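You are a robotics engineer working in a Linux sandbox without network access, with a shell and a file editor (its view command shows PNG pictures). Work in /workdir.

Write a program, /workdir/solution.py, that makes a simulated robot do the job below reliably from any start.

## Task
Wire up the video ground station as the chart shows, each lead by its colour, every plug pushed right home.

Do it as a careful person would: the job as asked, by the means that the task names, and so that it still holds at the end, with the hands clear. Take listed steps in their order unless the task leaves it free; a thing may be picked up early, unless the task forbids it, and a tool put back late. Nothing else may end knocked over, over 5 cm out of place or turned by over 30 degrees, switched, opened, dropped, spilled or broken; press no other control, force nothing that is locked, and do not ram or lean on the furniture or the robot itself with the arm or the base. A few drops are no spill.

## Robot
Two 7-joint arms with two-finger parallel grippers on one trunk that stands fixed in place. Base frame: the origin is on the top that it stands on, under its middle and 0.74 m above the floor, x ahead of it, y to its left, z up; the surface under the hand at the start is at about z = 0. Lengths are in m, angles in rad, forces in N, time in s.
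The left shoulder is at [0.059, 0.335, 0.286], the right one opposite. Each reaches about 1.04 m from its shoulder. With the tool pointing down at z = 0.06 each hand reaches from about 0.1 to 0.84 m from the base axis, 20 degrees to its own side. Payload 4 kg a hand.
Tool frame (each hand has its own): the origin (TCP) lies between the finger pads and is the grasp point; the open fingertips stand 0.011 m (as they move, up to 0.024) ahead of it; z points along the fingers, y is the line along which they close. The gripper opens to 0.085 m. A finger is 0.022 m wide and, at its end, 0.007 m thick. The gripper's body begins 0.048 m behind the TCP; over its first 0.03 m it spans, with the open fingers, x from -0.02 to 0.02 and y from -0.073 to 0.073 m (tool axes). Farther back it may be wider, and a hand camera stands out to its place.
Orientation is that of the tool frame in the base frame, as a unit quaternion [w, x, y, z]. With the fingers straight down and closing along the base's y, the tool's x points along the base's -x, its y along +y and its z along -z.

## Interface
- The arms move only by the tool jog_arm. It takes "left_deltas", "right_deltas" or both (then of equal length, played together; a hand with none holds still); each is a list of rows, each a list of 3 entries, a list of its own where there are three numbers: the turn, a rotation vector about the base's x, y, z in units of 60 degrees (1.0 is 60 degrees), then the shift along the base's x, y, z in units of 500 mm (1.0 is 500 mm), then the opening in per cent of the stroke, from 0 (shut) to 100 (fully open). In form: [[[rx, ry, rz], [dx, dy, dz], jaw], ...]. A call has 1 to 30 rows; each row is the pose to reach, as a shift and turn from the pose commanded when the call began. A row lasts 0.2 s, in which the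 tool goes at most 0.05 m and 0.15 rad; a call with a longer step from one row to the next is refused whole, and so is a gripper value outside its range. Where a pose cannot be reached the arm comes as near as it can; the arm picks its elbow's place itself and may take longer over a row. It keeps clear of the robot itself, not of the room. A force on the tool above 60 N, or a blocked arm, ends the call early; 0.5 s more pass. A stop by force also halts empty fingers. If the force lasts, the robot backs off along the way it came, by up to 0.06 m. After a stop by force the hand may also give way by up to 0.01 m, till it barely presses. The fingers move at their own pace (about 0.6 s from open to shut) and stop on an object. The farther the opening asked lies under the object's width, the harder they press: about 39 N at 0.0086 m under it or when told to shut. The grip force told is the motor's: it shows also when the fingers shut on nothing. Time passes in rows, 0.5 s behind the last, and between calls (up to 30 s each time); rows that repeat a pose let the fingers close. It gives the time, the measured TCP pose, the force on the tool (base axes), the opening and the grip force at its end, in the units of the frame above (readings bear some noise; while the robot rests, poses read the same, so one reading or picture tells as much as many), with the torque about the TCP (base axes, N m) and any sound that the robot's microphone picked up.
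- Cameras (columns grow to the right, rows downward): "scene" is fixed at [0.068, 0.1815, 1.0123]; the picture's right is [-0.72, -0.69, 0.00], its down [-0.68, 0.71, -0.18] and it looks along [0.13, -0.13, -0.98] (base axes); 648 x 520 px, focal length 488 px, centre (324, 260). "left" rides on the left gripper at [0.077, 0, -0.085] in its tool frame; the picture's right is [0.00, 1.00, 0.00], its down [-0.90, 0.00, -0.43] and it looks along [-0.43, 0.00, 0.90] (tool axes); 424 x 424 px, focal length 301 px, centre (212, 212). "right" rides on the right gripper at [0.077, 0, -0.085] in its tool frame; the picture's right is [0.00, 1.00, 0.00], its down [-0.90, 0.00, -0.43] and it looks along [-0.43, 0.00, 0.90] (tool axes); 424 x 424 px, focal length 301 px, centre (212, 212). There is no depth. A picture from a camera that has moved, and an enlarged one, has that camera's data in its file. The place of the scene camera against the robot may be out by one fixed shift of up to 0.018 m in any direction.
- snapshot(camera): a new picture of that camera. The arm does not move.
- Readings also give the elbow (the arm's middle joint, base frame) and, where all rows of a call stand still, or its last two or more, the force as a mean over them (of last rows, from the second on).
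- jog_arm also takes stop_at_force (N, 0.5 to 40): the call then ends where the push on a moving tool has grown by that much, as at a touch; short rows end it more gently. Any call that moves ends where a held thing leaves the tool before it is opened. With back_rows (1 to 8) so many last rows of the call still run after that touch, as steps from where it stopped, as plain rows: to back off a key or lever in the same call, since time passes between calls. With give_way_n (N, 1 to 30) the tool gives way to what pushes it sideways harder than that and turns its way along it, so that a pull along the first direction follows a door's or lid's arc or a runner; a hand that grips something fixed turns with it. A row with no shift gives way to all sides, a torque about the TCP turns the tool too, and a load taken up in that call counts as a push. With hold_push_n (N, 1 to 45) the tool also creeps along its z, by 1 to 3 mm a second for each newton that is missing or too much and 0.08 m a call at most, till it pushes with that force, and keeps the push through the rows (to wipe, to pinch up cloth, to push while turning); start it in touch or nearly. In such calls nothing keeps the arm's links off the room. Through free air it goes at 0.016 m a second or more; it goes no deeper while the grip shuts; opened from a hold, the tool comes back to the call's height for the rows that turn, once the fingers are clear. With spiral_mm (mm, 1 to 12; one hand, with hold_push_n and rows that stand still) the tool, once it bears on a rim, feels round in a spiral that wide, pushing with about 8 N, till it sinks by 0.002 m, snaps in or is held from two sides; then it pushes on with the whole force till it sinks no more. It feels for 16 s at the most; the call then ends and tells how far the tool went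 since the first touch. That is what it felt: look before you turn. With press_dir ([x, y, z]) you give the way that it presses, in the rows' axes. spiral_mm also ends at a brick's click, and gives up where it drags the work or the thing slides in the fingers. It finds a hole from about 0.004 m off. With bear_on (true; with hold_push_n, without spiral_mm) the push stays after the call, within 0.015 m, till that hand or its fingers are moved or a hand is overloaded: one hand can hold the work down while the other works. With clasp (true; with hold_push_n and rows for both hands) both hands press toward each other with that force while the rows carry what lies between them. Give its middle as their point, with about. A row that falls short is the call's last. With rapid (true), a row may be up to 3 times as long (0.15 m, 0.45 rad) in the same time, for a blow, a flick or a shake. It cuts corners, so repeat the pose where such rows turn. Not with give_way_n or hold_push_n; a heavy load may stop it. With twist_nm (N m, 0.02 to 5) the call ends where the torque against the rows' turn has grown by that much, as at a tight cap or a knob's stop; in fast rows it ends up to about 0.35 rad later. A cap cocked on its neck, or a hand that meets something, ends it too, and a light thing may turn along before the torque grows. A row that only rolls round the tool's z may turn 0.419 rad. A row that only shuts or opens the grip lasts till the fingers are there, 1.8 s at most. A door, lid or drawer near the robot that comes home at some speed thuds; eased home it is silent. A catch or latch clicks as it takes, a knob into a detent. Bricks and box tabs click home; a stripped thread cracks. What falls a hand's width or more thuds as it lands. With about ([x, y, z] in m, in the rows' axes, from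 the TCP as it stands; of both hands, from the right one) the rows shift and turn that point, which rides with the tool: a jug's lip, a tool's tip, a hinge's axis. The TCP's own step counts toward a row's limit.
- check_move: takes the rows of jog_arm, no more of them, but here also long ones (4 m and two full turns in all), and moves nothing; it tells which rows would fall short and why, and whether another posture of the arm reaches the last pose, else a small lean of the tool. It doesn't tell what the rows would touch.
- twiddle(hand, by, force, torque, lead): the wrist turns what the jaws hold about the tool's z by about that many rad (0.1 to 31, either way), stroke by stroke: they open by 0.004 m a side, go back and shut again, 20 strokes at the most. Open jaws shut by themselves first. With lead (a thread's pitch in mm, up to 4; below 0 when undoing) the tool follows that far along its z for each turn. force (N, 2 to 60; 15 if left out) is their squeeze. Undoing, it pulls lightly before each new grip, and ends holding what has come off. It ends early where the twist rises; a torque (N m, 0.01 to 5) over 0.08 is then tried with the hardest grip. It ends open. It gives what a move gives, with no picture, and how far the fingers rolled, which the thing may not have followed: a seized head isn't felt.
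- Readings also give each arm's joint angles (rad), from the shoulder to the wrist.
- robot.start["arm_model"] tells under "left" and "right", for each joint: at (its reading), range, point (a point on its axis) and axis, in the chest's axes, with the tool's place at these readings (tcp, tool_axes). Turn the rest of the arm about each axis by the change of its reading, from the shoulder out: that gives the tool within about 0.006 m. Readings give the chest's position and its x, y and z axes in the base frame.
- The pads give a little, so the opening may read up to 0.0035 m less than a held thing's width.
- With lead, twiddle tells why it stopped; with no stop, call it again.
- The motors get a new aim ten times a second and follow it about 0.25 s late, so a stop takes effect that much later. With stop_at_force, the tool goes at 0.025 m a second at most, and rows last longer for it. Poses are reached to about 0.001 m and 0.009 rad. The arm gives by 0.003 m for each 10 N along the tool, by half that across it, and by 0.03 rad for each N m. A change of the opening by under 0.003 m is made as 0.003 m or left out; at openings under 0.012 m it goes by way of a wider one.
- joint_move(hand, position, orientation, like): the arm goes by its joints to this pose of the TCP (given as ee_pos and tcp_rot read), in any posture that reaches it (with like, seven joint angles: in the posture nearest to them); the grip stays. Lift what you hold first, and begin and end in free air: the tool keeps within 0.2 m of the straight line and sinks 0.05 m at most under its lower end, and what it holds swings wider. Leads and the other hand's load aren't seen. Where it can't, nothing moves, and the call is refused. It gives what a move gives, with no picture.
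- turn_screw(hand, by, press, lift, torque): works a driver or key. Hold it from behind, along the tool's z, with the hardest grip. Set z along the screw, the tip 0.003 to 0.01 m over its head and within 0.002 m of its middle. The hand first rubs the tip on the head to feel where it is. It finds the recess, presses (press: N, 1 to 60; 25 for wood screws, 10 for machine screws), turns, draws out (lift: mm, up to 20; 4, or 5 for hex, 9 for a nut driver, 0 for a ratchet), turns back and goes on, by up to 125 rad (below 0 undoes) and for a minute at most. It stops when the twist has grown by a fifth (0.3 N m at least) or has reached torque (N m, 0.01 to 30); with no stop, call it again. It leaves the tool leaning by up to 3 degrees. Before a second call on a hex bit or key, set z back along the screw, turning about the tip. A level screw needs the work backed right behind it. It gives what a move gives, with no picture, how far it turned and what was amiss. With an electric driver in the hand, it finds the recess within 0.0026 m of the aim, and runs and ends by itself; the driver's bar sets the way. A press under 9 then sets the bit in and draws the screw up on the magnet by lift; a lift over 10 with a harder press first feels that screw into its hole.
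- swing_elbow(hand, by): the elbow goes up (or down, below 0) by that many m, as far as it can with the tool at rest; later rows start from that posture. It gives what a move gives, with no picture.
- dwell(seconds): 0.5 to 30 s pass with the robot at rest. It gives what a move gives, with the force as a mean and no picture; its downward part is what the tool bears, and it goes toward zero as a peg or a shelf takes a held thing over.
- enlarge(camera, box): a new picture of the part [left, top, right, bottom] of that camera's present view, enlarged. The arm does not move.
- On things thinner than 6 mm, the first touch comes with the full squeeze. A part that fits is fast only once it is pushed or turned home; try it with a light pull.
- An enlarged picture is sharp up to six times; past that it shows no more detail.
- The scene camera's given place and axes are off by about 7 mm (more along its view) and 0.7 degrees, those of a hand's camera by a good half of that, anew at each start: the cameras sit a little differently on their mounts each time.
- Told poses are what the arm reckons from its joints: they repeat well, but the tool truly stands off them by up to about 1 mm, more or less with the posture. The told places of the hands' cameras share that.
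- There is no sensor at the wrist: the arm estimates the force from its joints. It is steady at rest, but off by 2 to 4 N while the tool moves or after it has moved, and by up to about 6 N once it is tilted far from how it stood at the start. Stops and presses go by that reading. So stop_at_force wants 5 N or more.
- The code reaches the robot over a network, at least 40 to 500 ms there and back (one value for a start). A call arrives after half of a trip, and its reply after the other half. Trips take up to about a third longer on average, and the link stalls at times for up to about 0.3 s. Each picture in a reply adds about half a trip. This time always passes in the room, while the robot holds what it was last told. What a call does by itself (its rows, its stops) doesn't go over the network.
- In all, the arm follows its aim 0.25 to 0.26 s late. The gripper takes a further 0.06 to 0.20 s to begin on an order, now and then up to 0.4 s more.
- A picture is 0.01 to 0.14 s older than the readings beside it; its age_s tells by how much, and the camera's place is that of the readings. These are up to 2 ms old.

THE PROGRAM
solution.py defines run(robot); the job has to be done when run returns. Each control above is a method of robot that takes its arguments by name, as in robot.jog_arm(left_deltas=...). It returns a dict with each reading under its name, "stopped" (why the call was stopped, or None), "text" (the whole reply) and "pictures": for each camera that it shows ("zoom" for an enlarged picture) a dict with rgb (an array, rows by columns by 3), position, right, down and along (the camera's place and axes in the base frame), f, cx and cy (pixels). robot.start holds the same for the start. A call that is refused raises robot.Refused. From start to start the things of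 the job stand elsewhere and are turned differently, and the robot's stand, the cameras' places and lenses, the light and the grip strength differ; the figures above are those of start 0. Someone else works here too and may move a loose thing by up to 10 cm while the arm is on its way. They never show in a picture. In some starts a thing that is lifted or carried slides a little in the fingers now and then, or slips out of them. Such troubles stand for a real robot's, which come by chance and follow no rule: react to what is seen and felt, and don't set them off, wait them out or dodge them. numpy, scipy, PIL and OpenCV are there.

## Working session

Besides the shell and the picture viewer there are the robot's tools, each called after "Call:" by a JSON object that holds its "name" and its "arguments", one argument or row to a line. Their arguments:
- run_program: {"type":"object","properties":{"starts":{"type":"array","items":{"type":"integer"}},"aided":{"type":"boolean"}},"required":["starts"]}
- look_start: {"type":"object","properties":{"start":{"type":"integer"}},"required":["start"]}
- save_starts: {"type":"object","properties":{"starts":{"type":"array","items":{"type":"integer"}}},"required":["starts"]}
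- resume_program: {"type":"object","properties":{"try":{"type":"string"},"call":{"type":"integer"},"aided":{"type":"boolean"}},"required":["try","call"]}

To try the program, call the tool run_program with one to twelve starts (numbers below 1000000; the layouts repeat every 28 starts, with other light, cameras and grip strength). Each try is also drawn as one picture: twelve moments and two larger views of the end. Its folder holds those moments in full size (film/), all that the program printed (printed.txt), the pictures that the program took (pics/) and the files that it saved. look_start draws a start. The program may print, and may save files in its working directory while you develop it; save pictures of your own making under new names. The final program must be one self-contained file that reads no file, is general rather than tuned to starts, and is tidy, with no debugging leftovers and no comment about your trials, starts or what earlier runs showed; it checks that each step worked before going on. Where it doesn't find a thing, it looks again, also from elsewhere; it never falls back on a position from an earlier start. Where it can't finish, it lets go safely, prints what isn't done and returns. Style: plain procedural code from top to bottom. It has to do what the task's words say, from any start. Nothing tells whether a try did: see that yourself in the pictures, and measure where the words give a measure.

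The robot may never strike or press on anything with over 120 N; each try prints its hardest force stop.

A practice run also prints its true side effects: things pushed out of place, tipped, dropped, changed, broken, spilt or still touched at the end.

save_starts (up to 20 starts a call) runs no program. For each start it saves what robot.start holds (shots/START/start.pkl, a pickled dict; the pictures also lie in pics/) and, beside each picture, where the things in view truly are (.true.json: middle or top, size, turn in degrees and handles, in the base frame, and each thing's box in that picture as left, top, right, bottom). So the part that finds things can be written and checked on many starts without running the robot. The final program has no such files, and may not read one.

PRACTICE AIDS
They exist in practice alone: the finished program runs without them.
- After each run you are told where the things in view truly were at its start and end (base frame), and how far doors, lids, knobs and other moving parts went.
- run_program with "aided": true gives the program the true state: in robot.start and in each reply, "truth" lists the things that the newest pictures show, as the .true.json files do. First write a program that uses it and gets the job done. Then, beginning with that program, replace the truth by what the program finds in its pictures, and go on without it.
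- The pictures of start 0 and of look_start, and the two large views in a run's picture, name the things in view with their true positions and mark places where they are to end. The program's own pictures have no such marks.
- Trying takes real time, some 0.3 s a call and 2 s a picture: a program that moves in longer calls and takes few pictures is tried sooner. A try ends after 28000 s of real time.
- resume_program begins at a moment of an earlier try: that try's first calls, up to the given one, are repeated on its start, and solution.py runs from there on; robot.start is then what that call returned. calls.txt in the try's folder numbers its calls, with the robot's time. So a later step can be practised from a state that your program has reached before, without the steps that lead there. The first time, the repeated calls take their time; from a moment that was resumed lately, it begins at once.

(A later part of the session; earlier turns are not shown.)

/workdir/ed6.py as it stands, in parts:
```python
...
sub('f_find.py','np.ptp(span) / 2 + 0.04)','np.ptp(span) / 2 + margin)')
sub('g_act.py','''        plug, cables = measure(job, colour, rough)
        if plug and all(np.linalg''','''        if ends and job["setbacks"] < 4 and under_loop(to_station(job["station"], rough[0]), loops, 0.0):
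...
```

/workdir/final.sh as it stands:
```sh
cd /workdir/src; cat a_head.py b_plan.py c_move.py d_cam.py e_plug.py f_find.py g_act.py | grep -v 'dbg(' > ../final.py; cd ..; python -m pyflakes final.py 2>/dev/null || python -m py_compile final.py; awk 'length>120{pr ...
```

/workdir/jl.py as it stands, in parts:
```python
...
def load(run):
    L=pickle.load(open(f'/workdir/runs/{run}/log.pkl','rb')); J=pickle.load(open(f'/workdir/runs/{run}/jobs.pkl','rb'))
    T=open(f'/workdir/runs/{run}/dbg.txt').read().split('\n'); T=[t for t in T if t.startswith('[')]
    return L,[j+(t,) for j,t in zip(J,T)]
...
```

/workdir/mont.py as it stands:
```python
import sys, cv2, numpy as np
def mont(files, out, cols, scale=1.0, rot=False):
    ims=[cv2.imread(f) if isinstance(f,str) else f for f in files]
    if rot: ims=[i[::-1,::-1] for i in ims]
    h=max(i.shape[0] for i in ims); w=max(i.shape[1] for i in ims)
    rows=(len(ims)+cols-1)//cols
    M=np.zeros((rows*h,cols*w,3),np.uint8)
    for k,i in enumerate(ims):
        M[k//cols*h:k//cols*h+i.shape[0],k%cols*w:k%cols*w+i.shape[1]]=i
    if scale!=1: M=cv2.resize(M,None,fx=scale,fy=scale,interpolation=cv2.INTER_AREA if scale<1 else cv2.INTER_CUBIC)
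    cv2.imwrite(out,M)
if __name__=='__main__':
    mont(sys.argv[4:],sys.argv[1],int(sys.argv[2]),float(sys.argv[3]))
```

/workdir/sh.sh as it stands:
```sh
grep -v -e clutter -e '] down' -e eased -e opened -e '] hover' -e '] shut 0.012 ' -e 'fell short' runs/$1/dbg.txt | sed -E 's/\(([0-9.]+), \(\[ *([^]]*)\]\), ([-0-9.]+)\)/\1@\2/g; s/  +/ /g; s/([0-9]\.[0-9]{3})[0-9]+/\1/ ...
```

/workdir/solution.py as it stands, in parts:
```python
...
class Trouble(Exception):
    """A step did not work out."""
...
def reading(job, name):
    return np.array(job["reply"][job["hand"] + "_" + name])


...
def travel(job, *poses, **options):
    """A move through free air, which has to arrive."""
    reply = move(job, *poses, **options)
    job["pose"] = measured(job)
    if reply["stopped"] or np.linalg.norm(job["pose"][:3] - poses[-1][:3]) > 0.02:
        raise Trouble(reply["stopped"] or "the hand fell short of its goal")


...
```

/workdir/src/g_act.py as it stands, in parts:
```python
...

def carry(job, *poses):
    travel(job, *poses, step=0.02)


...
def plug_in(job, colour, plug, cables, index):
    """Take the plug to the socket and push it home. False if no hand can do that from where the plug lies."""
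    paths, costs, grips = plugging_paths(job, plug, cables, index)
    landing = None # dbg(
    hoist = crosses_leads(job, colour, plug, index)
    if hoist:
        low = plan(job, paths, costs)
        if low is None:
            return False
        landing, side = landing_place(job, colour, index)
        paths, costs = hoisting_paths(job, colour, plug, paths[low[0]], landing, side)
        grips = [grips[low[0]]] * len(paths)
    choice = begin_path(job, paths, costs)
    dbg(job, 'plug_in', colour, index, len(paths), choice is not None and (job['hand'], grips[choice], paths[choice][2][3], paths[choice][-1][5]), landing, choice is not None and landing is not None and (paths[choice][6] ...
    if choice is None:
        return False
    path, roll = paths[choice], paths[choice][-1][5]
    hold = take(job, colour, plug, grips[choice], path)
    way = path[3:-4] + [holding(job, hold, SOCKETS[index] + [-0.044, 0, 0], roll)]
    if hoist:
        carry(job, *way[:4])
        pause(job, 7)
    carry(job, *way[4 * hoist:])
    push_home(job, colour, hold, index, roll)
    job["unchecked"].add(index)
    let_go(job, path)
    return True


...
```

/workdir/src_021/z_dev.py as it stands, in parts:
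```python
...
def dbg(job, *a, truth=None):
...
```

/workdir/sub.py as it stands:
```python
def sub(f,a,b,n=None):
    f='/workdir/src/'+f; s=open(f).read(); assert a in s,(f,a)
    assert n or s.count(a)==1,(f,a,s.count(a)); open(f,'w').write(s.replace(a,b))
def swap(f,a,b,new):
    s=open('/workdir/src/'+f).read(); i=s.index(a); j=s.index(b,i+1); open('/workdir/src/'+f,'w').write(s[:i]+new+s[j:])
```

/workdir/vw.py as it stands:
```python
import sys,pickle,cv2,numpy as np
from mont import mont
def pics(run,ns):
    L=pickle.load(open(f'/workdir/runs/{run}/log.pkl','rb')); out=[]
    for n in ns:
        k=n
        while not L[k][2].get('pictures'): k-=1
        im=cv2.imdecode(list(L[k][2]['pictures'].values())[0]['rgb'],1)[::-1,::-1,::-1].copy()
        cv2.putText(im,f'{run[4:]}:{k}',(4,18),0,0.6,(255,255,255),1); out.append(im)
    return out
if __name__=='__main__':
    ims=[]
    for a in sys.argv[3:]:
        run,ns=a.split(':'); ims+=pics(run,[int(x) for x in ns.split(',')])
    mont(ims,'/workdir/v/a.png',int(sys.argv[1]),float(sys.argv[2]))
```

View /workdir/v/a.png

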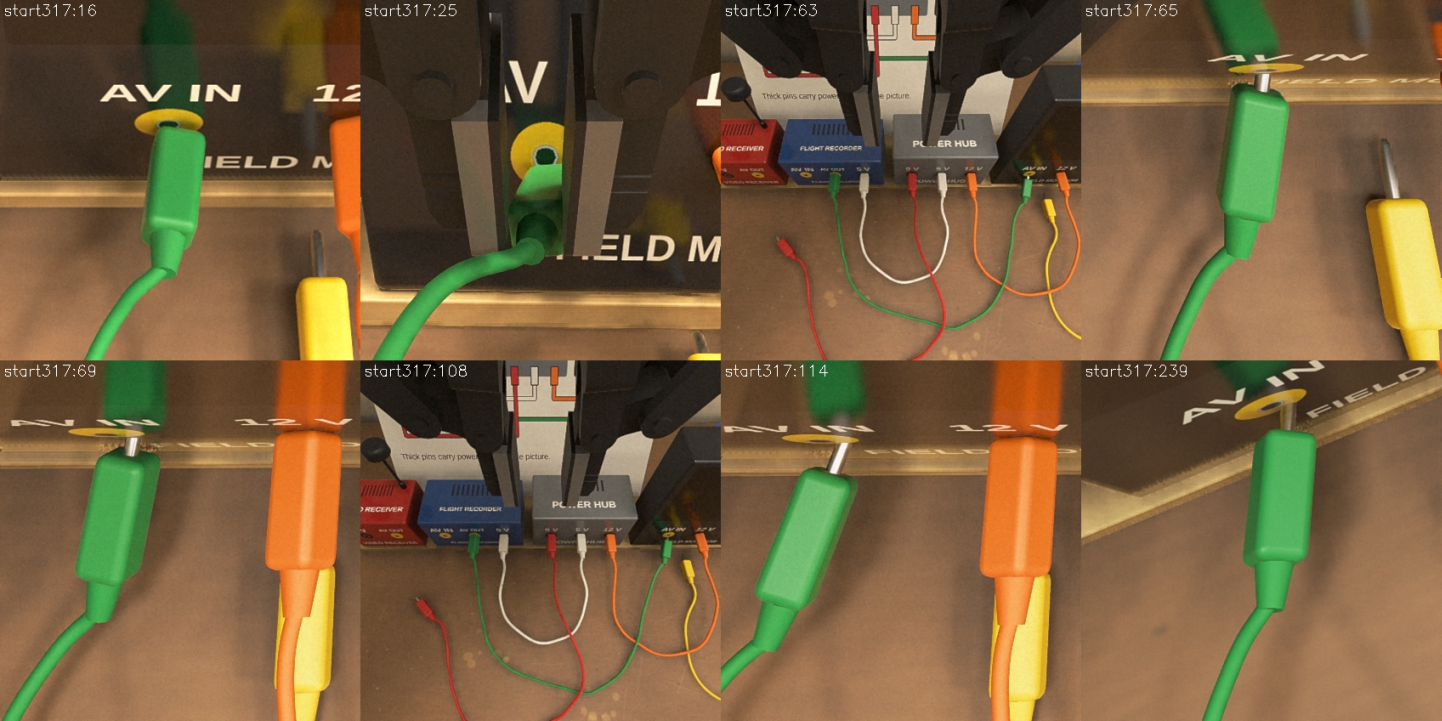

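```bash
cd /workdir && python - <<'E'
import pickle
L=pickle.load(open('/workdir/runs/021_start317/log.pkl','rb'))
rows=L[318][1]['right_deltas']
open('solution.py','w').write(f'''
import numpy as np
from scipy.spatial.transform import Rotation as R
rows={rows!r}
def run(robot):
    r=robot.dwell(seconds=0.5); print(r['right_wrist_force'])
    r=robot.jog_arm(right_deltas=rows,stop_at_force=8)
    print(r['text'])
    r=robot.dwell(seconds=2); print(r['right_wrist_force'],r.get('heard'))
''')
E
```

```text
(no output)
```

Call:
{"name": "resume_program", "arguments": {
  "try": "021_start317",
  "call": 317,
  "aided": true
}}

```text
start 317: the program ran to its end; ended at 596 s after 3 calls; force stops 0; side effects: gs red lead a is still touched; picture: runs/023_start317/film.png
truly, at the start (base frame, m): white power lead middle [0.218, 0.369, 0.003]; white power plug middle [0.313, 0.371, 0.006], turned -104.0 degrees; white power plug middle [0.301, 0.323, 0.006], turned -104.0 degrees; green video lead middle [0.183, 0.161, 0.002]; green video plug middle [0.293, 0.221, 0.006], turned -73.0 degrees; green video plug middle [0.307, 0.173, 0.006], turned -74.0 degrees; orange power lead middle [0.189, 0.065, 0.006]; orange power plug middle [0.293, 0.074, 0.006], turned -95.0 degrees; orange power plug middle [0.284, 0.026, 0.006], turned -100.0 degrees; red power lead middle [0.163, 0.021, 0.003]; red power plug middle [0.277, -0.018, 0.006], turned -120.0 degrees; red power plug middle [0.252, -0.061, 0.006], turned -120.0 degrees; yellow video lead middle [0.259, -0.151, 0.003]; yellow video plug middle [0.355, -0.147, 0.006], turned -102.0 degrees; yellow video plug middle [0.344, -0.195, 0.006], turned -102.0 degrees; wiring chart middle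 [0.586, 0.11, 0.133], turned -90.0 degrees
truly, at the end (base frame, m): white power lead middle [0.291, 0.074, 0.023]; white power plug middle [0.376, 0.132, 0.048], turned -90.0 degrees; white power plug middle [0.376, 0.02, 0.048], turned -90.0 degrees; green video lead middle [0.293, 0.02, 0.125]; green video plug middle [0.378, 0.174, 0.049], turned -87.0 degrees; green video plug middle [0.378, -0.109, 0.049], turned -91.0 degrees; orange power lead middle [0.28, -0.092, 0.024]; orange power plug middle [0.376, -0.023, 0.047], turned -90.0 degrees; orange power plug middle [0.376, -0.155, 0.048], turned -90.0 degrees; red power lead middle [0.103, 0.053, 0.101]; red power plug middle [0.262, -0.011, 0.205], turned -106.0 degrees; red power plug middle [0.163, 0.067, 0.006], turned -160.0 degrees; yellow video lead middle [0.23, -0.163, 0.003]; yellow video plug middle [0.353, -0.15, 0.006], turned -89.0 degrees; yellow video plug middle [0.278, -0.241, 0.006], turned -120.0 degrees; wiring chart middle [0.586, 0.11, 0.133], turned -90.0 degrees
[-1.1, 1.3, 2.4]
t: 592.9
left_ee_pos: [0.4684, 0.3287, 0.7598]
left_tcp_rot: [0.402, 0.156, 0.9, 0.071]
left_wrist_force: [1.2, 1.1, 2.8]
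left_ft_torque: [0.07, 0.19, -0.29]
left_width: 0.0208
left_finger_force: 0.2
left_joint angles: [0.265, -0.007, 0.26, 0.604, 0.007, 1.702, -2.8]
left_elbow: [0.0609, 0.3361, 0.7071]
right_ee_pos: [0.2477, -0.0083, 0.227]
right_tcp_rot: [0.204, 0.148, 0.968, 0.004]
right_wrist_force: [2.0, -0.2, -1.7]
right_ft_torque: [0.1, -0.01, 0.07]
right_width: 0.012
right_finger_force: 41.9
right_joint angles: [0.735, 0.316, -0.806, 1.965, 0.721, 1.114, 0.935]
right_elbow: [0.159, -0.251, 0.687]
right joints allow a turn about the tool's z of: [4.189, -2.618]
chest position: [0.0, 0.0, 0.2858]
chest axes: [[1.0, 0.0, 0.0], [0.0, 1.0, 0.0], [0.0, 0.0, 1.0]]
head pan, tilt: [0.173, 1.049]
stopped in row 12 (right hand): the force on the tool changed by as much as was asked; the commanded pose now lies on the row's line, as far along as the tool got
[1.8, -0.4, -1.2] None
```

```bash
cd /workdir && cat > hf3.py <<'E'
import pickle,glob,numpy as np
D=[]
for d in sorted(glob.glob('runs/018_*')+glob.glob('runs/020_*')):
    L=pickle.load(open(d+'/log.pkl','rb'))
    for i,(n,kw,r) in enumerate(L):
        if n=='dwell' and kw['seconds']==7:
            h='left' if 'left_deltas' in L[i-1][1] else 'right'
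            k=i-1
            while len(L[k][1][h+'_deltas'])>1 or k==i-1: k-=1
            F=np.array([L[j][2][h+'_wrist_force'] for j in range(k,i)])
            D.append(np.linalg.norm(np.diff(F,axis=0),axis=1).max())
print(len(D),np.sort(D).round(1)[-15:],np.median(D))
for d in ('021_start308','021_start316','021_start319'):
    L=pickle.load(open('runs/'+d+'/log.pkl','rb'))
    import re
    for m in re.findall(r'\[(\d+)\] pulled (\d+) ([\d.]+)',open('runs/'+d+'/dbg.txt').read()):
        i=int(m[0])-3; h='left' if 'left_deltas' in L[i][1] else 'right'
        print(d,m,L[i][2][h+'_wrist_force'],L[i][2].get('heard'))
E
python hf3.py
```

```text
70 [3.5 3.5 3.5 3.6 3.7 3.7 4.1 4.1 4.2 4.3 4.4 5.  5.6 5.8 6.3] 2.7146844201240263
021_start308 ('422', '6', '0.006') [8.3, 2.9, 1.1] None
021_start308 ('433', '2', '0.006') [5.8, 4.8, 0.4] None
021_start308 ('444', '3', '0.035') [-0.9, 1.9, 1.1] pop
```

```bash
cd /workdir && cat > ed7.py <<'E'
from sub import *
sub('g_act.py','''def carry(job, *poses):
    travel(job, *poses, step=0.02)
''','''def carry(job, *poses, **options):
    travel(job, *poses, step=0.02, **options)
''')
sub('g_act.py','''        carry(job, *way[:4])
''','''        carry(job, *way[:4], stop_at_force=11)
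''')
sub('g_act.py','''                return
            depth =''','''                return
            if reading(job, "width") < 0.008:
                raise Trouble("the plug slipped out of the fingers")
            depth =''')
E
python ed7.py && python mkres.py 021_start317 301 'rough=max(search(job,"red",2)[:2],key=lambda p:p[0][0]); job["setbacks"]=1; plug,cables=measure(job,"red",rough); attempt(job,plug_in,"red",plug,cables,5)'; sed -i 's/dbg(job, .TROUBLE., \*details, trouble)/dbg(job, "TROUBLE", *details[:1], trouble)/' solution.py
```

```text
(no output)
```

Call:
{"name": "resume_program", "arguments": {
  "try": "021_start317",
  "call": 301,
  "aided": true
}}

```text
start 317: the program ran to its end; ended at 1189 s after 294 calls; force stops 0; side effects: none; picture: runs/024_start317/film.png
truly, at the start (base frame, m): white power lead middle [0.218, 0.369, 0.003]; white power plug middle [0.313, 0.371, 0.006], turned -104.0 degrees; white power plug middle [0.301, 0.323, 0.006], turned -104.0 degrees; green video lead middle [0.183, 0.161, 0.002]; green video plug middle [0.293, 0.221, 0.006], turned -73.0 degrees; green video plug middle [0.307, 0.173, 0.006], turned -74.0 degrees; orange power lead middle [0.189, 0.065, 0.006]; orange power plug middle [0.293, 0.074, 0.006], turned -95.0 degrees; orange power plug middle [0.284, 0.026, 0.006], turned -100.0 degrees; red power lead middle [0.163, 0.021, 0.003]; red power plug middle [0.277, -0.018, 0.006], turned -120.0 degrees; red power plug middle [0.252, -0.061, 0.006], turned -120.0 degrees; yellow video lead middle [0.259, -0.151, 0.003]; yellow video plug middle [0.355, -0.147, 0.006], turned -102.0 degrees; yellow video plug middle [0.344, -0.195, 0.006], turned -102.0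 degrees; wiring chart middle [0.586, 0.11, 0.133], turned -90.0 degrees
truly, at the end (base frame, m): white power lead middle [0.291, 0.074, 0.023]; white power plug middle [0.376, 0.132, 0.048], turned -90.0 degrees; white power plug middle [0.376, 0.02, 0.048], turned -90.0 degrees; green video lead middle [0.258, 0.024, 0.025]; green video plug middle [0.378, 0.175, 0.048], turned -90.0 degrees; green video plug middle [0.377, -0.11, 0.048], turned -90.0 degrees; orange power lead middle [0.28, -0.09, 0.024]; orange power plug middle [0.376, -0.023, 0.047], turned -90.0 degrees; orange power plug middle [0.376, -0.155, 0.048], turned -90.0 degrees; red power lead middle [0.263, 0.194, 0.018]; red power plug middle [0.376, 0.332, 0.048], turned -90.0 degrees; red power plug middle [0.376, 0.063, 0.048], turned -90.0 degrees; yellow video lead middle [0.302, 0.247, 0.056]; yellow video plug middle [0.379, 0.218, 0.048], turned 90.0 degrees; yellow video plug middle [0.379, 0.288, 0.048], turned -90.0 degrees
Setback: stopped in row 13 (right hand): the force on the tool changed by as much as was asked; the commanded pose now lies on the row's line, as far along as the tool got
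Setback: the fingers did not close on the plug alone
Setback: the fingers did not close on the plug alone
Setback: the fingers did not close on the plug alone
{9: 'orange', 7: 'orange', 8: 'green', 3: 'green', 6: 'white', 4: 'white', 5: 'red', 0: 'red', 1: 'yellow', 2: 'yellow'} set() 0
real time 592 calls 294 troubles 4
```

```bash
cd /workdir && bash sh.sh 024_start317 | grep -v -e search -e check | cut -c1-140 | head -60; python vw.py 4 0.85 024_start317:$(grep -E 'search|hover' runs/024_start317/dbg.txt | sed -E 's/^\[([0-9]+)\].*/\1/' | sed -n '5,12p' | paste -sd,)
```

```text
[26] measure red right 0.89 (([ 0.262, -0.023, 0.006]), ([-19.122, -0.312])) ERR [ 0.8 -0.4 0. ] yaw -0.1 pitch -0.3 (tilt 90)
[31] plug_in red 5 600 ('right', (0.42, -0.008, 0.001), -0.333, 0.0) [-0.116 0.202 0. ] (([0.592, 0.003, 0.25 , 0.61 ]), 0.260)
[38] TROUBLE red stopped in row 13 (right hand): the force on the tool changed by as much as was asked; the commanded pose now lies on the r
[52] measure red right 0.97 (([0.166, 0.069, 0.006]), ([ 3.393, -0.065])) ERR [ 0.5 -1. -0.5] yaw -0.6 pitch -0.1 (tilt 90)
[52] plug_in red 0 40 False None False
[55] shift red 4 384 ('right', (0.0, 0.0, 0.001, 3.141), ([-0.239, 0.061]))
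[89] measure red right 0.97 (([0.155, 0.108, 0.006]), ([10.511, -0.356])) ERR [ 0.1 -1.1 -0.3] yaw -0.5 pitch -0.4 (tilt 90)
[94] plug_in red 5 600 ('right', (0.08, -0.004, 0.001), 0.183, 0.0) [-0.116 0.202 0. ] (([0.615, 0.3 , 0.593, 0.514]), 0.270)
[105] line_up 0.9 [ 0.256 -0.416 0.234] 3.3 0.76 [-0.3 -0.3] ERR [ 0.5 -0.4 -0. ] yaw -0.4 pitch 0.5 (tilt 91)
[107] push 15.6 snap [-26.3 -3.5 9.5] 0.012
[119] measure red right 0.97 (([0.295, 0.235, 0.006]), ([45.223, 0.461])) ERR [-0.2 -0.9 -0.4] yaw -0.8 pitch 0.5 (tilt 90)
[120] plug_in red 0 40 ('right', (0.2, -0.004, 0.001), 0.789, 0.0) None False
[127] line_up 0.9 [ 0.572 -0.566 0.657] 3.6 0.71 [-0.011 -0.305] ERR [-0.1 -0. -0.3] yaw 0.3 pitch 0.2 (tilt 90)
[130] push 15.9 snap [-21.3 -7.6 5.4] 0.012
[147] measure yellow right 0.98 (([ 0.277, -0.241, 0.005]), ([-29.762, -0.201])) ERR [ 1.1 -0.4 -1. ] yaw 0.2 pitch -0.2 (tilt 90)
[154] plug_in yellow 1 600 ('left', (0.08, -0.004, 0.001), -0.519, 0.5) [-0.116 0.172 0. ] (([0.382, 0.515, 0.18 , 0.472]), 0.237)
[167] line_up 0.98 [-0.179 0.677 -0.18 ] 5.1 0.96 [-0.253 0.156] ERR [ 1.7 -0.5 -1.2] yaw 0.2 pitch -0.0 (tilt 92)
[171] push 14.6 snap [-1.4 1.9 0.1] 0.012
[183] measure yellow left 0.98 (([0.237, 0.147, 0.009]), ([-79.042, -0.224])) ERR [-0.4 0.5 1.2] yaw 180.0 pitch -0.2 (tilt 90)
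[187] plug_in yellow 2 40 ('right', (0.2, -0.004, 0.001), -1.379, 0.0) None False
[193] shut 0.016 [-0.686 0.023 0.226 -0.437 -9.097 -0.856] [-0.7 0.8 1.8]
[193] TROUBLE yellow the fingers did not close on the plug alone
[203] measure yellow right 0.99 (([0.236, 0.146, 0.008]), ([-81.334, 0.286])) ERR [ 0.5 1. -0.4] yaw 179.7 pitch 0.3 (tilt 90)
[204] plug_in yellow 2 40 ('right', (0.2, -0.004, 0.001), -1.419, 0.0) None False
[209] shut 0.016 [-1.386 -0.098 0.989 -6.49 3.131 0.586] [-2.6 -0.3 4.7]
[209] TROUBLE yellow the fingers did not close on the plug alone
[219] measure yellow right 0.99 (([0.236, 0.146, 0.008]), ([-82.217, 0.22 ])) ERR [ 0.7 0.7 -0.4] yaw 179.8 pitch 0.2 (tilt 90)
[220] plug_in yellow 2 40 ('right', (0.2, -0.004, 0.001), -1.434, 0.0) None False
[225] shut 0.016 [-1.358 0.014 0.573 2.429 0.25 -2.746] [-1.3 -0.3 3.8]
[225] TROUBLE yellow the fingers did not close on the plug alone
[235] measure yellow right 0.98 (([0.236, 0.146, 0.009]), ([-82.741, 0.115])) ERR [0.9 0.5 1.1] yaw -179.7 pitch 0.1 (tilt 90)
[240] drag yellow 4 40 ('right', ([-0.144, 0.224]), ([-0.303, -0.35 ]), ([-0.082, 0.21 ]), 6.798)
[245] shut 0.0 [-0.083 -0.339 -0.147 0.863 4.355 0.328] [0.3 1. 0.6]
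[259] measure yellow right 1.0 (([0.247, 0.157, 0.006]), ([-96.049, -0.475])) ERR [ 1. 0.9 -0. ] yaw 180.0 pitch -0.5 (tilt 90)
[260] plug_in yellow 2 40 ('right', (0.08, -0.004, 0.001), -1.676, 0.0) None False
[268] line_up 0.9 [-1.222 -0.698 -1.124] -1.4 0.96 [-0.293 -0.3 ] ERR [ 0.8 -0. 2.9] yaw 179.9 pitch -0.2 (tilt 91)
[270] push 30.2 None [-1.5 -0.2 0.7] 0.012
[275] push 17.2 snap [-22.6 -6.2 4.8] 0.012
```

View /workdir/v/a.png

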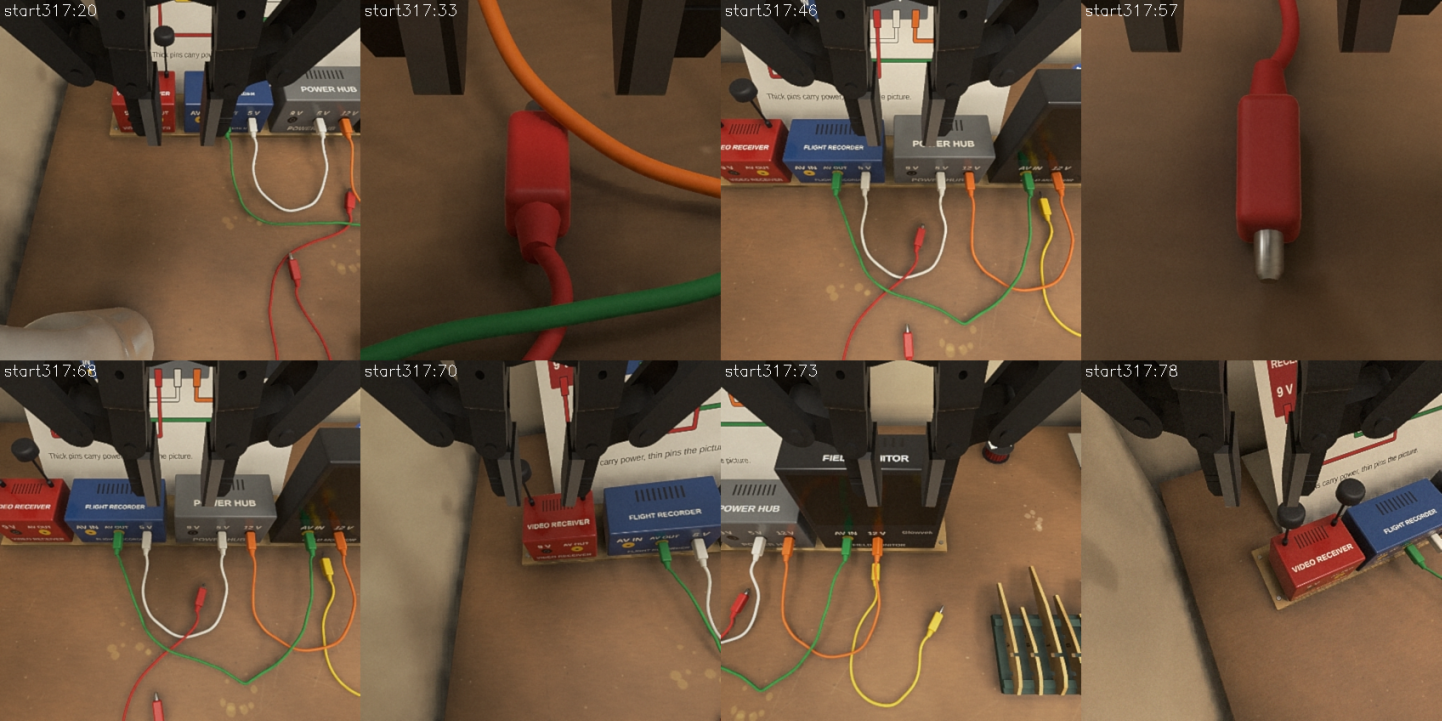

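```bash
cd /workdir && bash final.sh; awk 'length>120{print FNR": "$0}' final.py; cat src/e_plug.py
```

```text
final.py: 286: 121
final.py: 460: 121
final.py: 610: 121
final.py: 689: 130
final.py: 692: 124
final.py: 763: 123
final.py: 860: 129
final.py: 927: 121
final.py: 929: 122
final.py: 933: 128
final.py: 1003: 122
final.py: 1031: 124
final.py: 1054: 121
final.py: 1174: 122
final.py: 1177: 123
1364 final.py
286:         deltas = [[spin.tolist(), shift.tolist(), job["jaw"]] for spin, shift in zip(spins, (part - start)[:, :3] / 0.5)]
460:     return max((station for _, station in guesses[:12]), key=lambda station: len(socket_sightings(view, station, 0.005)))
610:     scores = np.array([cv2.filter2D(image, -1, plug_kernel(yaw, pitch), borderType=cv2.BORDER_CONSTANT) for yaw in yaws])
689:             slopes = np.column_stack([np.concatenate(misses(values + step)) - miss for step in 0.01 * np.eye(len(values))]) / 0.01
692:     return placed(values), [np.mean((np.abs(miss) < 0.0004) & (edge[3] > 0.5)) for miss, edge in zip(misses(values), edges)]
763:     x, y, z = np.meshgrid(np.arange(-0.046, 0.046, 0.002), np.arange(-0.025, 0.026, 0.002), np.arange(0.001, 0.056, 0.002))
860:             top = on_plug(plug, grid(np.array([-0.011, -0.003, 0.006]), np.array([0.002, 0, 0]), np.array([0, 0.002, 0]), 12, 4))
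927:                                                             (0.0, 0.25, -0.25, 0.5, -0.5), ((-0.13, 0.2), (-0.08, 0.9))):
929:             via = holding(job, hold, [np.clip(x, -0.16, lane), y + 0.35 * (socket[1] - y), 0.075], 0.4 * roll, 0.6 * spin)
933:             paths.append([raised(job, hover, inward), hover, grip, hover, via, front, near, home, away, raised(job, away, 0.8)])
1003:     seen, (share,) = fit_plug([look_closely(job, plug[0], 0.035)], colour, plug, [0.005, 0.005, 0.0002, 0.03, 0.003, 0.1])
1031:     fits = [fit_plug([view], colour, (on_plug(plug, [0, 0, rise]), plug[1]), [0.003, 0.001, 0.001, 0.02, 0.15, 0.01], 0.003)
1054:     """Line the plug up and push it in: higher or lower where its pin misses the hole, at another slant where it jams."""
1174:             down = np.r_[to_base(job["station"], place + 0.007 * UP) - tool_axes(np.r_[0, 0, 0, angles]) @ centre, angles]
1177:             costs.append(0.04 * crowd + 0.5 * abs(option[0]) + 30 * abs(option[1]) + 0.4 * (abs(yaw) * (1 - share) + rank))
# ---------------------------------------------------------------- plugs
# A plug is (centre of its body, axes), with x along the pin.

def plug_at(centre, yaw):
    return np.array(centre, float), turn("z", yaw)


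def heading(plug):
    """The plug's yaw, and its pitch with nose up above zero."""
    along = plug[1][:, 0]
    return np.arctan2(along[1], along[0]), np.arcsin(along[2])


def on_plug(plug, points):
    return plug[0] + np.asarray(points) @ plug[1].T


def hidden(job, view, points):
    """Whether the fingers, the station, the room or the robot's foot stand between the camera and each point."""
    right, down = np.moveaxis(project(view, points) - view["centre"], -1, 0) / view["f"]
    towards = view["position"] - points
    towards /= towards[..., 2:]
    blocked = [free_space(job, points + towards * rise) < (0.005 if rise == 0.04 else 0.001)
               for rise in (0, 0.007, 0.04, 0.075, 0.15, 0.19)]
    blocked.append(to_station(job["station"], points)[..., 0] > 0.09)
    return np.any(blocked, 0) | (down > 0.11) & (np.abs(right) < 0.1 + 0.75 * down)


def lead_maps(view):
    """For each lead, an image that is near 1 where it has that lead's colour and near 0 on the table."""
    logs = np.log((cv2.GaussianBlur(view["rgb"].astype(np.float32), (0, 0), 0.6) + 4) / (view["table"] + 4))
    light = view["rgb"].max(2)
    small = cv2.resize(light, None, fx=0.25, fy=0.25, interpolation=cv2.INTER_AREA)
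    around = cv2.resize(cv2.medianBlur(small, 2 * int(view["f"] / 60) + 1), light.shape[::-1]) + 4.0
    headroom = np.clip(np.log(259 / around), 0.18, 0.5)
    tint = np.dstack([-np.diff(logs), 0.35 * np.maximum(np.log((light + 4.0) / around), 0) / headroom])
    tints = np.reshape(list(LEAD_TINTS.values()), (-1, 3))
    lengths = np.linalg.norm(tints, axis=1)
    share = tint @ tints.T / lengths
    best = (share == share.max(2, keepdims=True)) & (share > 0.8 * np.linalg.norm(tint, axis=2, keepdims=True))
    maps = (np.clip((share / lengths - 0.2) / 0.4, 0, 1) * best * (light[..., None] > 45)).astype(np.float32)
    return {colour: np.maximum(maps[..., 2 * k], maps[..., 2 * k + 1]) for k, colour in enumerate(LEAD_TINTS)}


def plug_kernel(yaw, pitch):
    """Weights that give 1 on a plug's outline from above and far less on a cable or a broad patch."""
    y, x = np.mgrid[-0.033:0.0331:pitch, -0.033:0.0331:pitch]
    along, across = x * np.cos(yaw) + y * np.sin(yaw), np.abs(y * np.cos(yaw) - x * np.sin(yaw))
    parts = (((np.abs(along) < 0.013) & (across < 0.0055), 0.8),
             ((np.abs(along + 0.021) < 0.005) & (across < 0.0025), 0.2),
             ((np.abs(along + 0.004) < 0.02) & (np.abs(across - 0.013) < 0.003), -0.7),
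             ((np.abs(along - 0.025) < 0.005) & (across < 0.006), -0.25),
             ((np.abs(along + 0.023) < 0.003) & (np.abs(across - 0.008) < 0.002), -0.1))
    return sum(part * weight / part.sum() for part, weight in parts).astype(np.float32)


def spot_plugs(job, view, colour, centre, half):
    """(score, plug) for whatever looks like a loose plug of this colour in a square of the table, best first."""
    pitch = 0.0015
    size = int(2 * half / pitch)
    points = grid(np.r_[centre[:2] - half, 0.007], np.array([pitch, 0, 0]), np.array([0, pitch, 0]), size, size)
    image = sample(view, lead_maps(view)[colour], points)
    image[image > 0] *= ~hidden(job, view, points[image > 0])
    yaws = np.linspace(-np.pi, np.pi, 32, endpoint=False)
    scores = np.array([cv2.filter2D(image, -1, plug_kernel(yaw, pitch), borderType=cv2.BORDER_CONSTANT) for yaw in yaws])
    best, found = scores.max(0), []
    while best.max() > 0.42 and len(found) < 6:
        row, column = np.unravel_index(best.argmax(), best.shape)
        plug = plug_at(np.r_[points[row, column, :2], 0.006], yaws[scores[:, row, column].argmax()])
        found.append((best.max(), plug))
        best[np.linalg.norm((points - plug[0]) @ plug[1] / [0.028, 0.011, 1], axis=2) < 1] = 0
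    return found


def plug_shape():
    """Points on the rounded body and on the cone behind it, in the plug's frame."""
    ball = np.array([p for p in itertools.product((0, 0.5, 1), repeat=3) if max(p) == 1])
    ball = 0.002 * ball / np.linalg.norm(ball, axis=1, keepdims=True)
    body = np.vstack([(ball + [0.012, 0.004, 0.004]) * signs for signs in itertools.product((-1, 1), repeat=3)])
    angles = np.linspace(0, 2 * np.pi, 24, endpoint=False)
    cone = np.vstack([np.column_stack([np.full(24, x), radius * np.cos(angles), radius * np.sin(angles)])
                      for x, radius in ((-0.014, CONE[0]), (-0.023, CONE[1]))])
    return body, cone


def outline(view, plug):
    """Points of the plug (in its frame) that lie on its outline in the view, and the outward directions there."""
    scale = view["f"] / np.linalg.norm(plug[0] - view["position"])
    hulls, points, normals = [], [], []
    for part in plug_shape():
        pixels = project(view, on_plug(plug, part)).astype(np.float32)
        order = cv2.convexHull(pixels, returnPoints=False)[:, 0]
        order = np.r_[order, order[0]]
        hulls.append(pixels[order[:-1]])
        sides = np.diff(pixels[order], axis=0)
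        run = np.r_[0, np.cumsum(np.linalg.norm(sides, axis=1))]
        places = np.arange(0, run[-1], 0.0008 * scale)
        side = sides[np.searchsorted(run, places, "right") - 1]
        points.append(np.column_stack([np.interp(places, run, values) for values in part[order].T]))
        normals.append(side[:, ::-1] * [1, -1] / np.linalg.norm(side, axis=1, keepdims=True))
    points, normals = np.vstack(points), np.vstack(normals)
    beyond = project(view, on_plug(plug, points)) + normals * 0.0008 * scale
    keep = np.all([[cv2.pointPolygonTest(hull, pixel, False) < 0 for pixel in beyond.tolist()] for hull in hulls], 0)
    for x, radius in ((-0.026, 0.0032), (0.018, 0.0036)):
        keep &= np.linalg.norm(beyond - project(view, on_plug(plug, [x, 0, 0])), axis=1) > radius * scale
    return points[keep], normals[keep], scale


def find_edges(view, image, plug, reach):
    """Along the outline's normals, where the image falls off most steeply, and how much to trust each place."""
    points, normals, scale = outline(view, plug)
    steps = np.arange(-reach, reach + 1e-6, 0.00005)
    rays = project(view, on_plug(plug, points))[:, None] + normals[:, None] * steps[:, None] * scale
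    pixels = (rays - 0.5).astype(np.float32)
    profiles = cv2.remap(image, pixels[..., 0], pixels[..., 1], cv2.INTER_LINEAR, borderMode=cv2.BORDER_REPLICATE)
    fall = -np.gradient(cv2.GaussianBlur(profiles, (0, 1), 3), axis=1)
    best = (fall * np.exp(-0.5 * (steps / reach) ** 2)).argmax(1)
    strength = fall[np.arange(len(best)), best]
    trust = np.clip(strength / (0.4 * np.percentile(strength, 75) + 1e-6), 0, 1) * (np.abs(steps[best]) < 0.9 * reach)
    return points, normals / scale, rays[np.arange(len(best)), best], trust


def fit_plug(views, colour, guess, spread, reach=0.004):
    """Fit the plug's outline to the views. The spread tells how far it may shift and turn (in its own axes)
    from the guess. Gives the plug and, for each view, the share of its outline that was found."""
    images = [(view["rgb"] / view["table"] @ LEAD_CONTRASTS[colour]).astype(np.float32) for view in views]
    spread = np.r_[spread, 0.0003, np.full(2 * len(views), 0.0002 if len(views) > 1 else 1e-6)]

    def placed(values):
        change = values * spread
        return on_plug(guess, change[:3]), guess[1] @ Rotation.from_rotvec(change[3:6]).as_matrix()

    def misses(values):
        plug, swell, nudges = placed(values), values[6] * spread[6], (values * spread)[7:].reshape(-1, 2)
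        return [((project(view, on_plug(plug, points) + view["axes"][:, :2] @ nudge) - pixels) * normals).sum(1) + swell
                for view, nudge, (points, normals, pixels, _) in zip(views, nudges, edges)]

    values = np.zeros(len(spread))
    for reach in (reach, 0.7 * reach, 0.002, 0.0012, 0.001):
        edges = [find_edges(view, image, placed(values), reach) for view, image in zip(views, images)]
        trust = np.concatenate([edge[3] for edge in edges])
        for _ in range(4):
            miss = np.concatenate(misses(values))
            slopes = np.column_stack([np.concatenate(misses(values + step)) - miss for step in 0.01 * np.eye(len(values))]) / 0.01
            weighted = slopes.T * trust / (1 + (miss / (0.2 * reach)) ** 2) / 0.0005 ** 2
            values = values - np.linalg.solve(weighted @ slopes + np.eye(len(values)), weighted @ miss + values)
    return placed(values), [np.mean((np.abs(miss) < 0.0004) & (edge[3] > 0.5)) for miss, edge in zip(misses(values), edges)]
```

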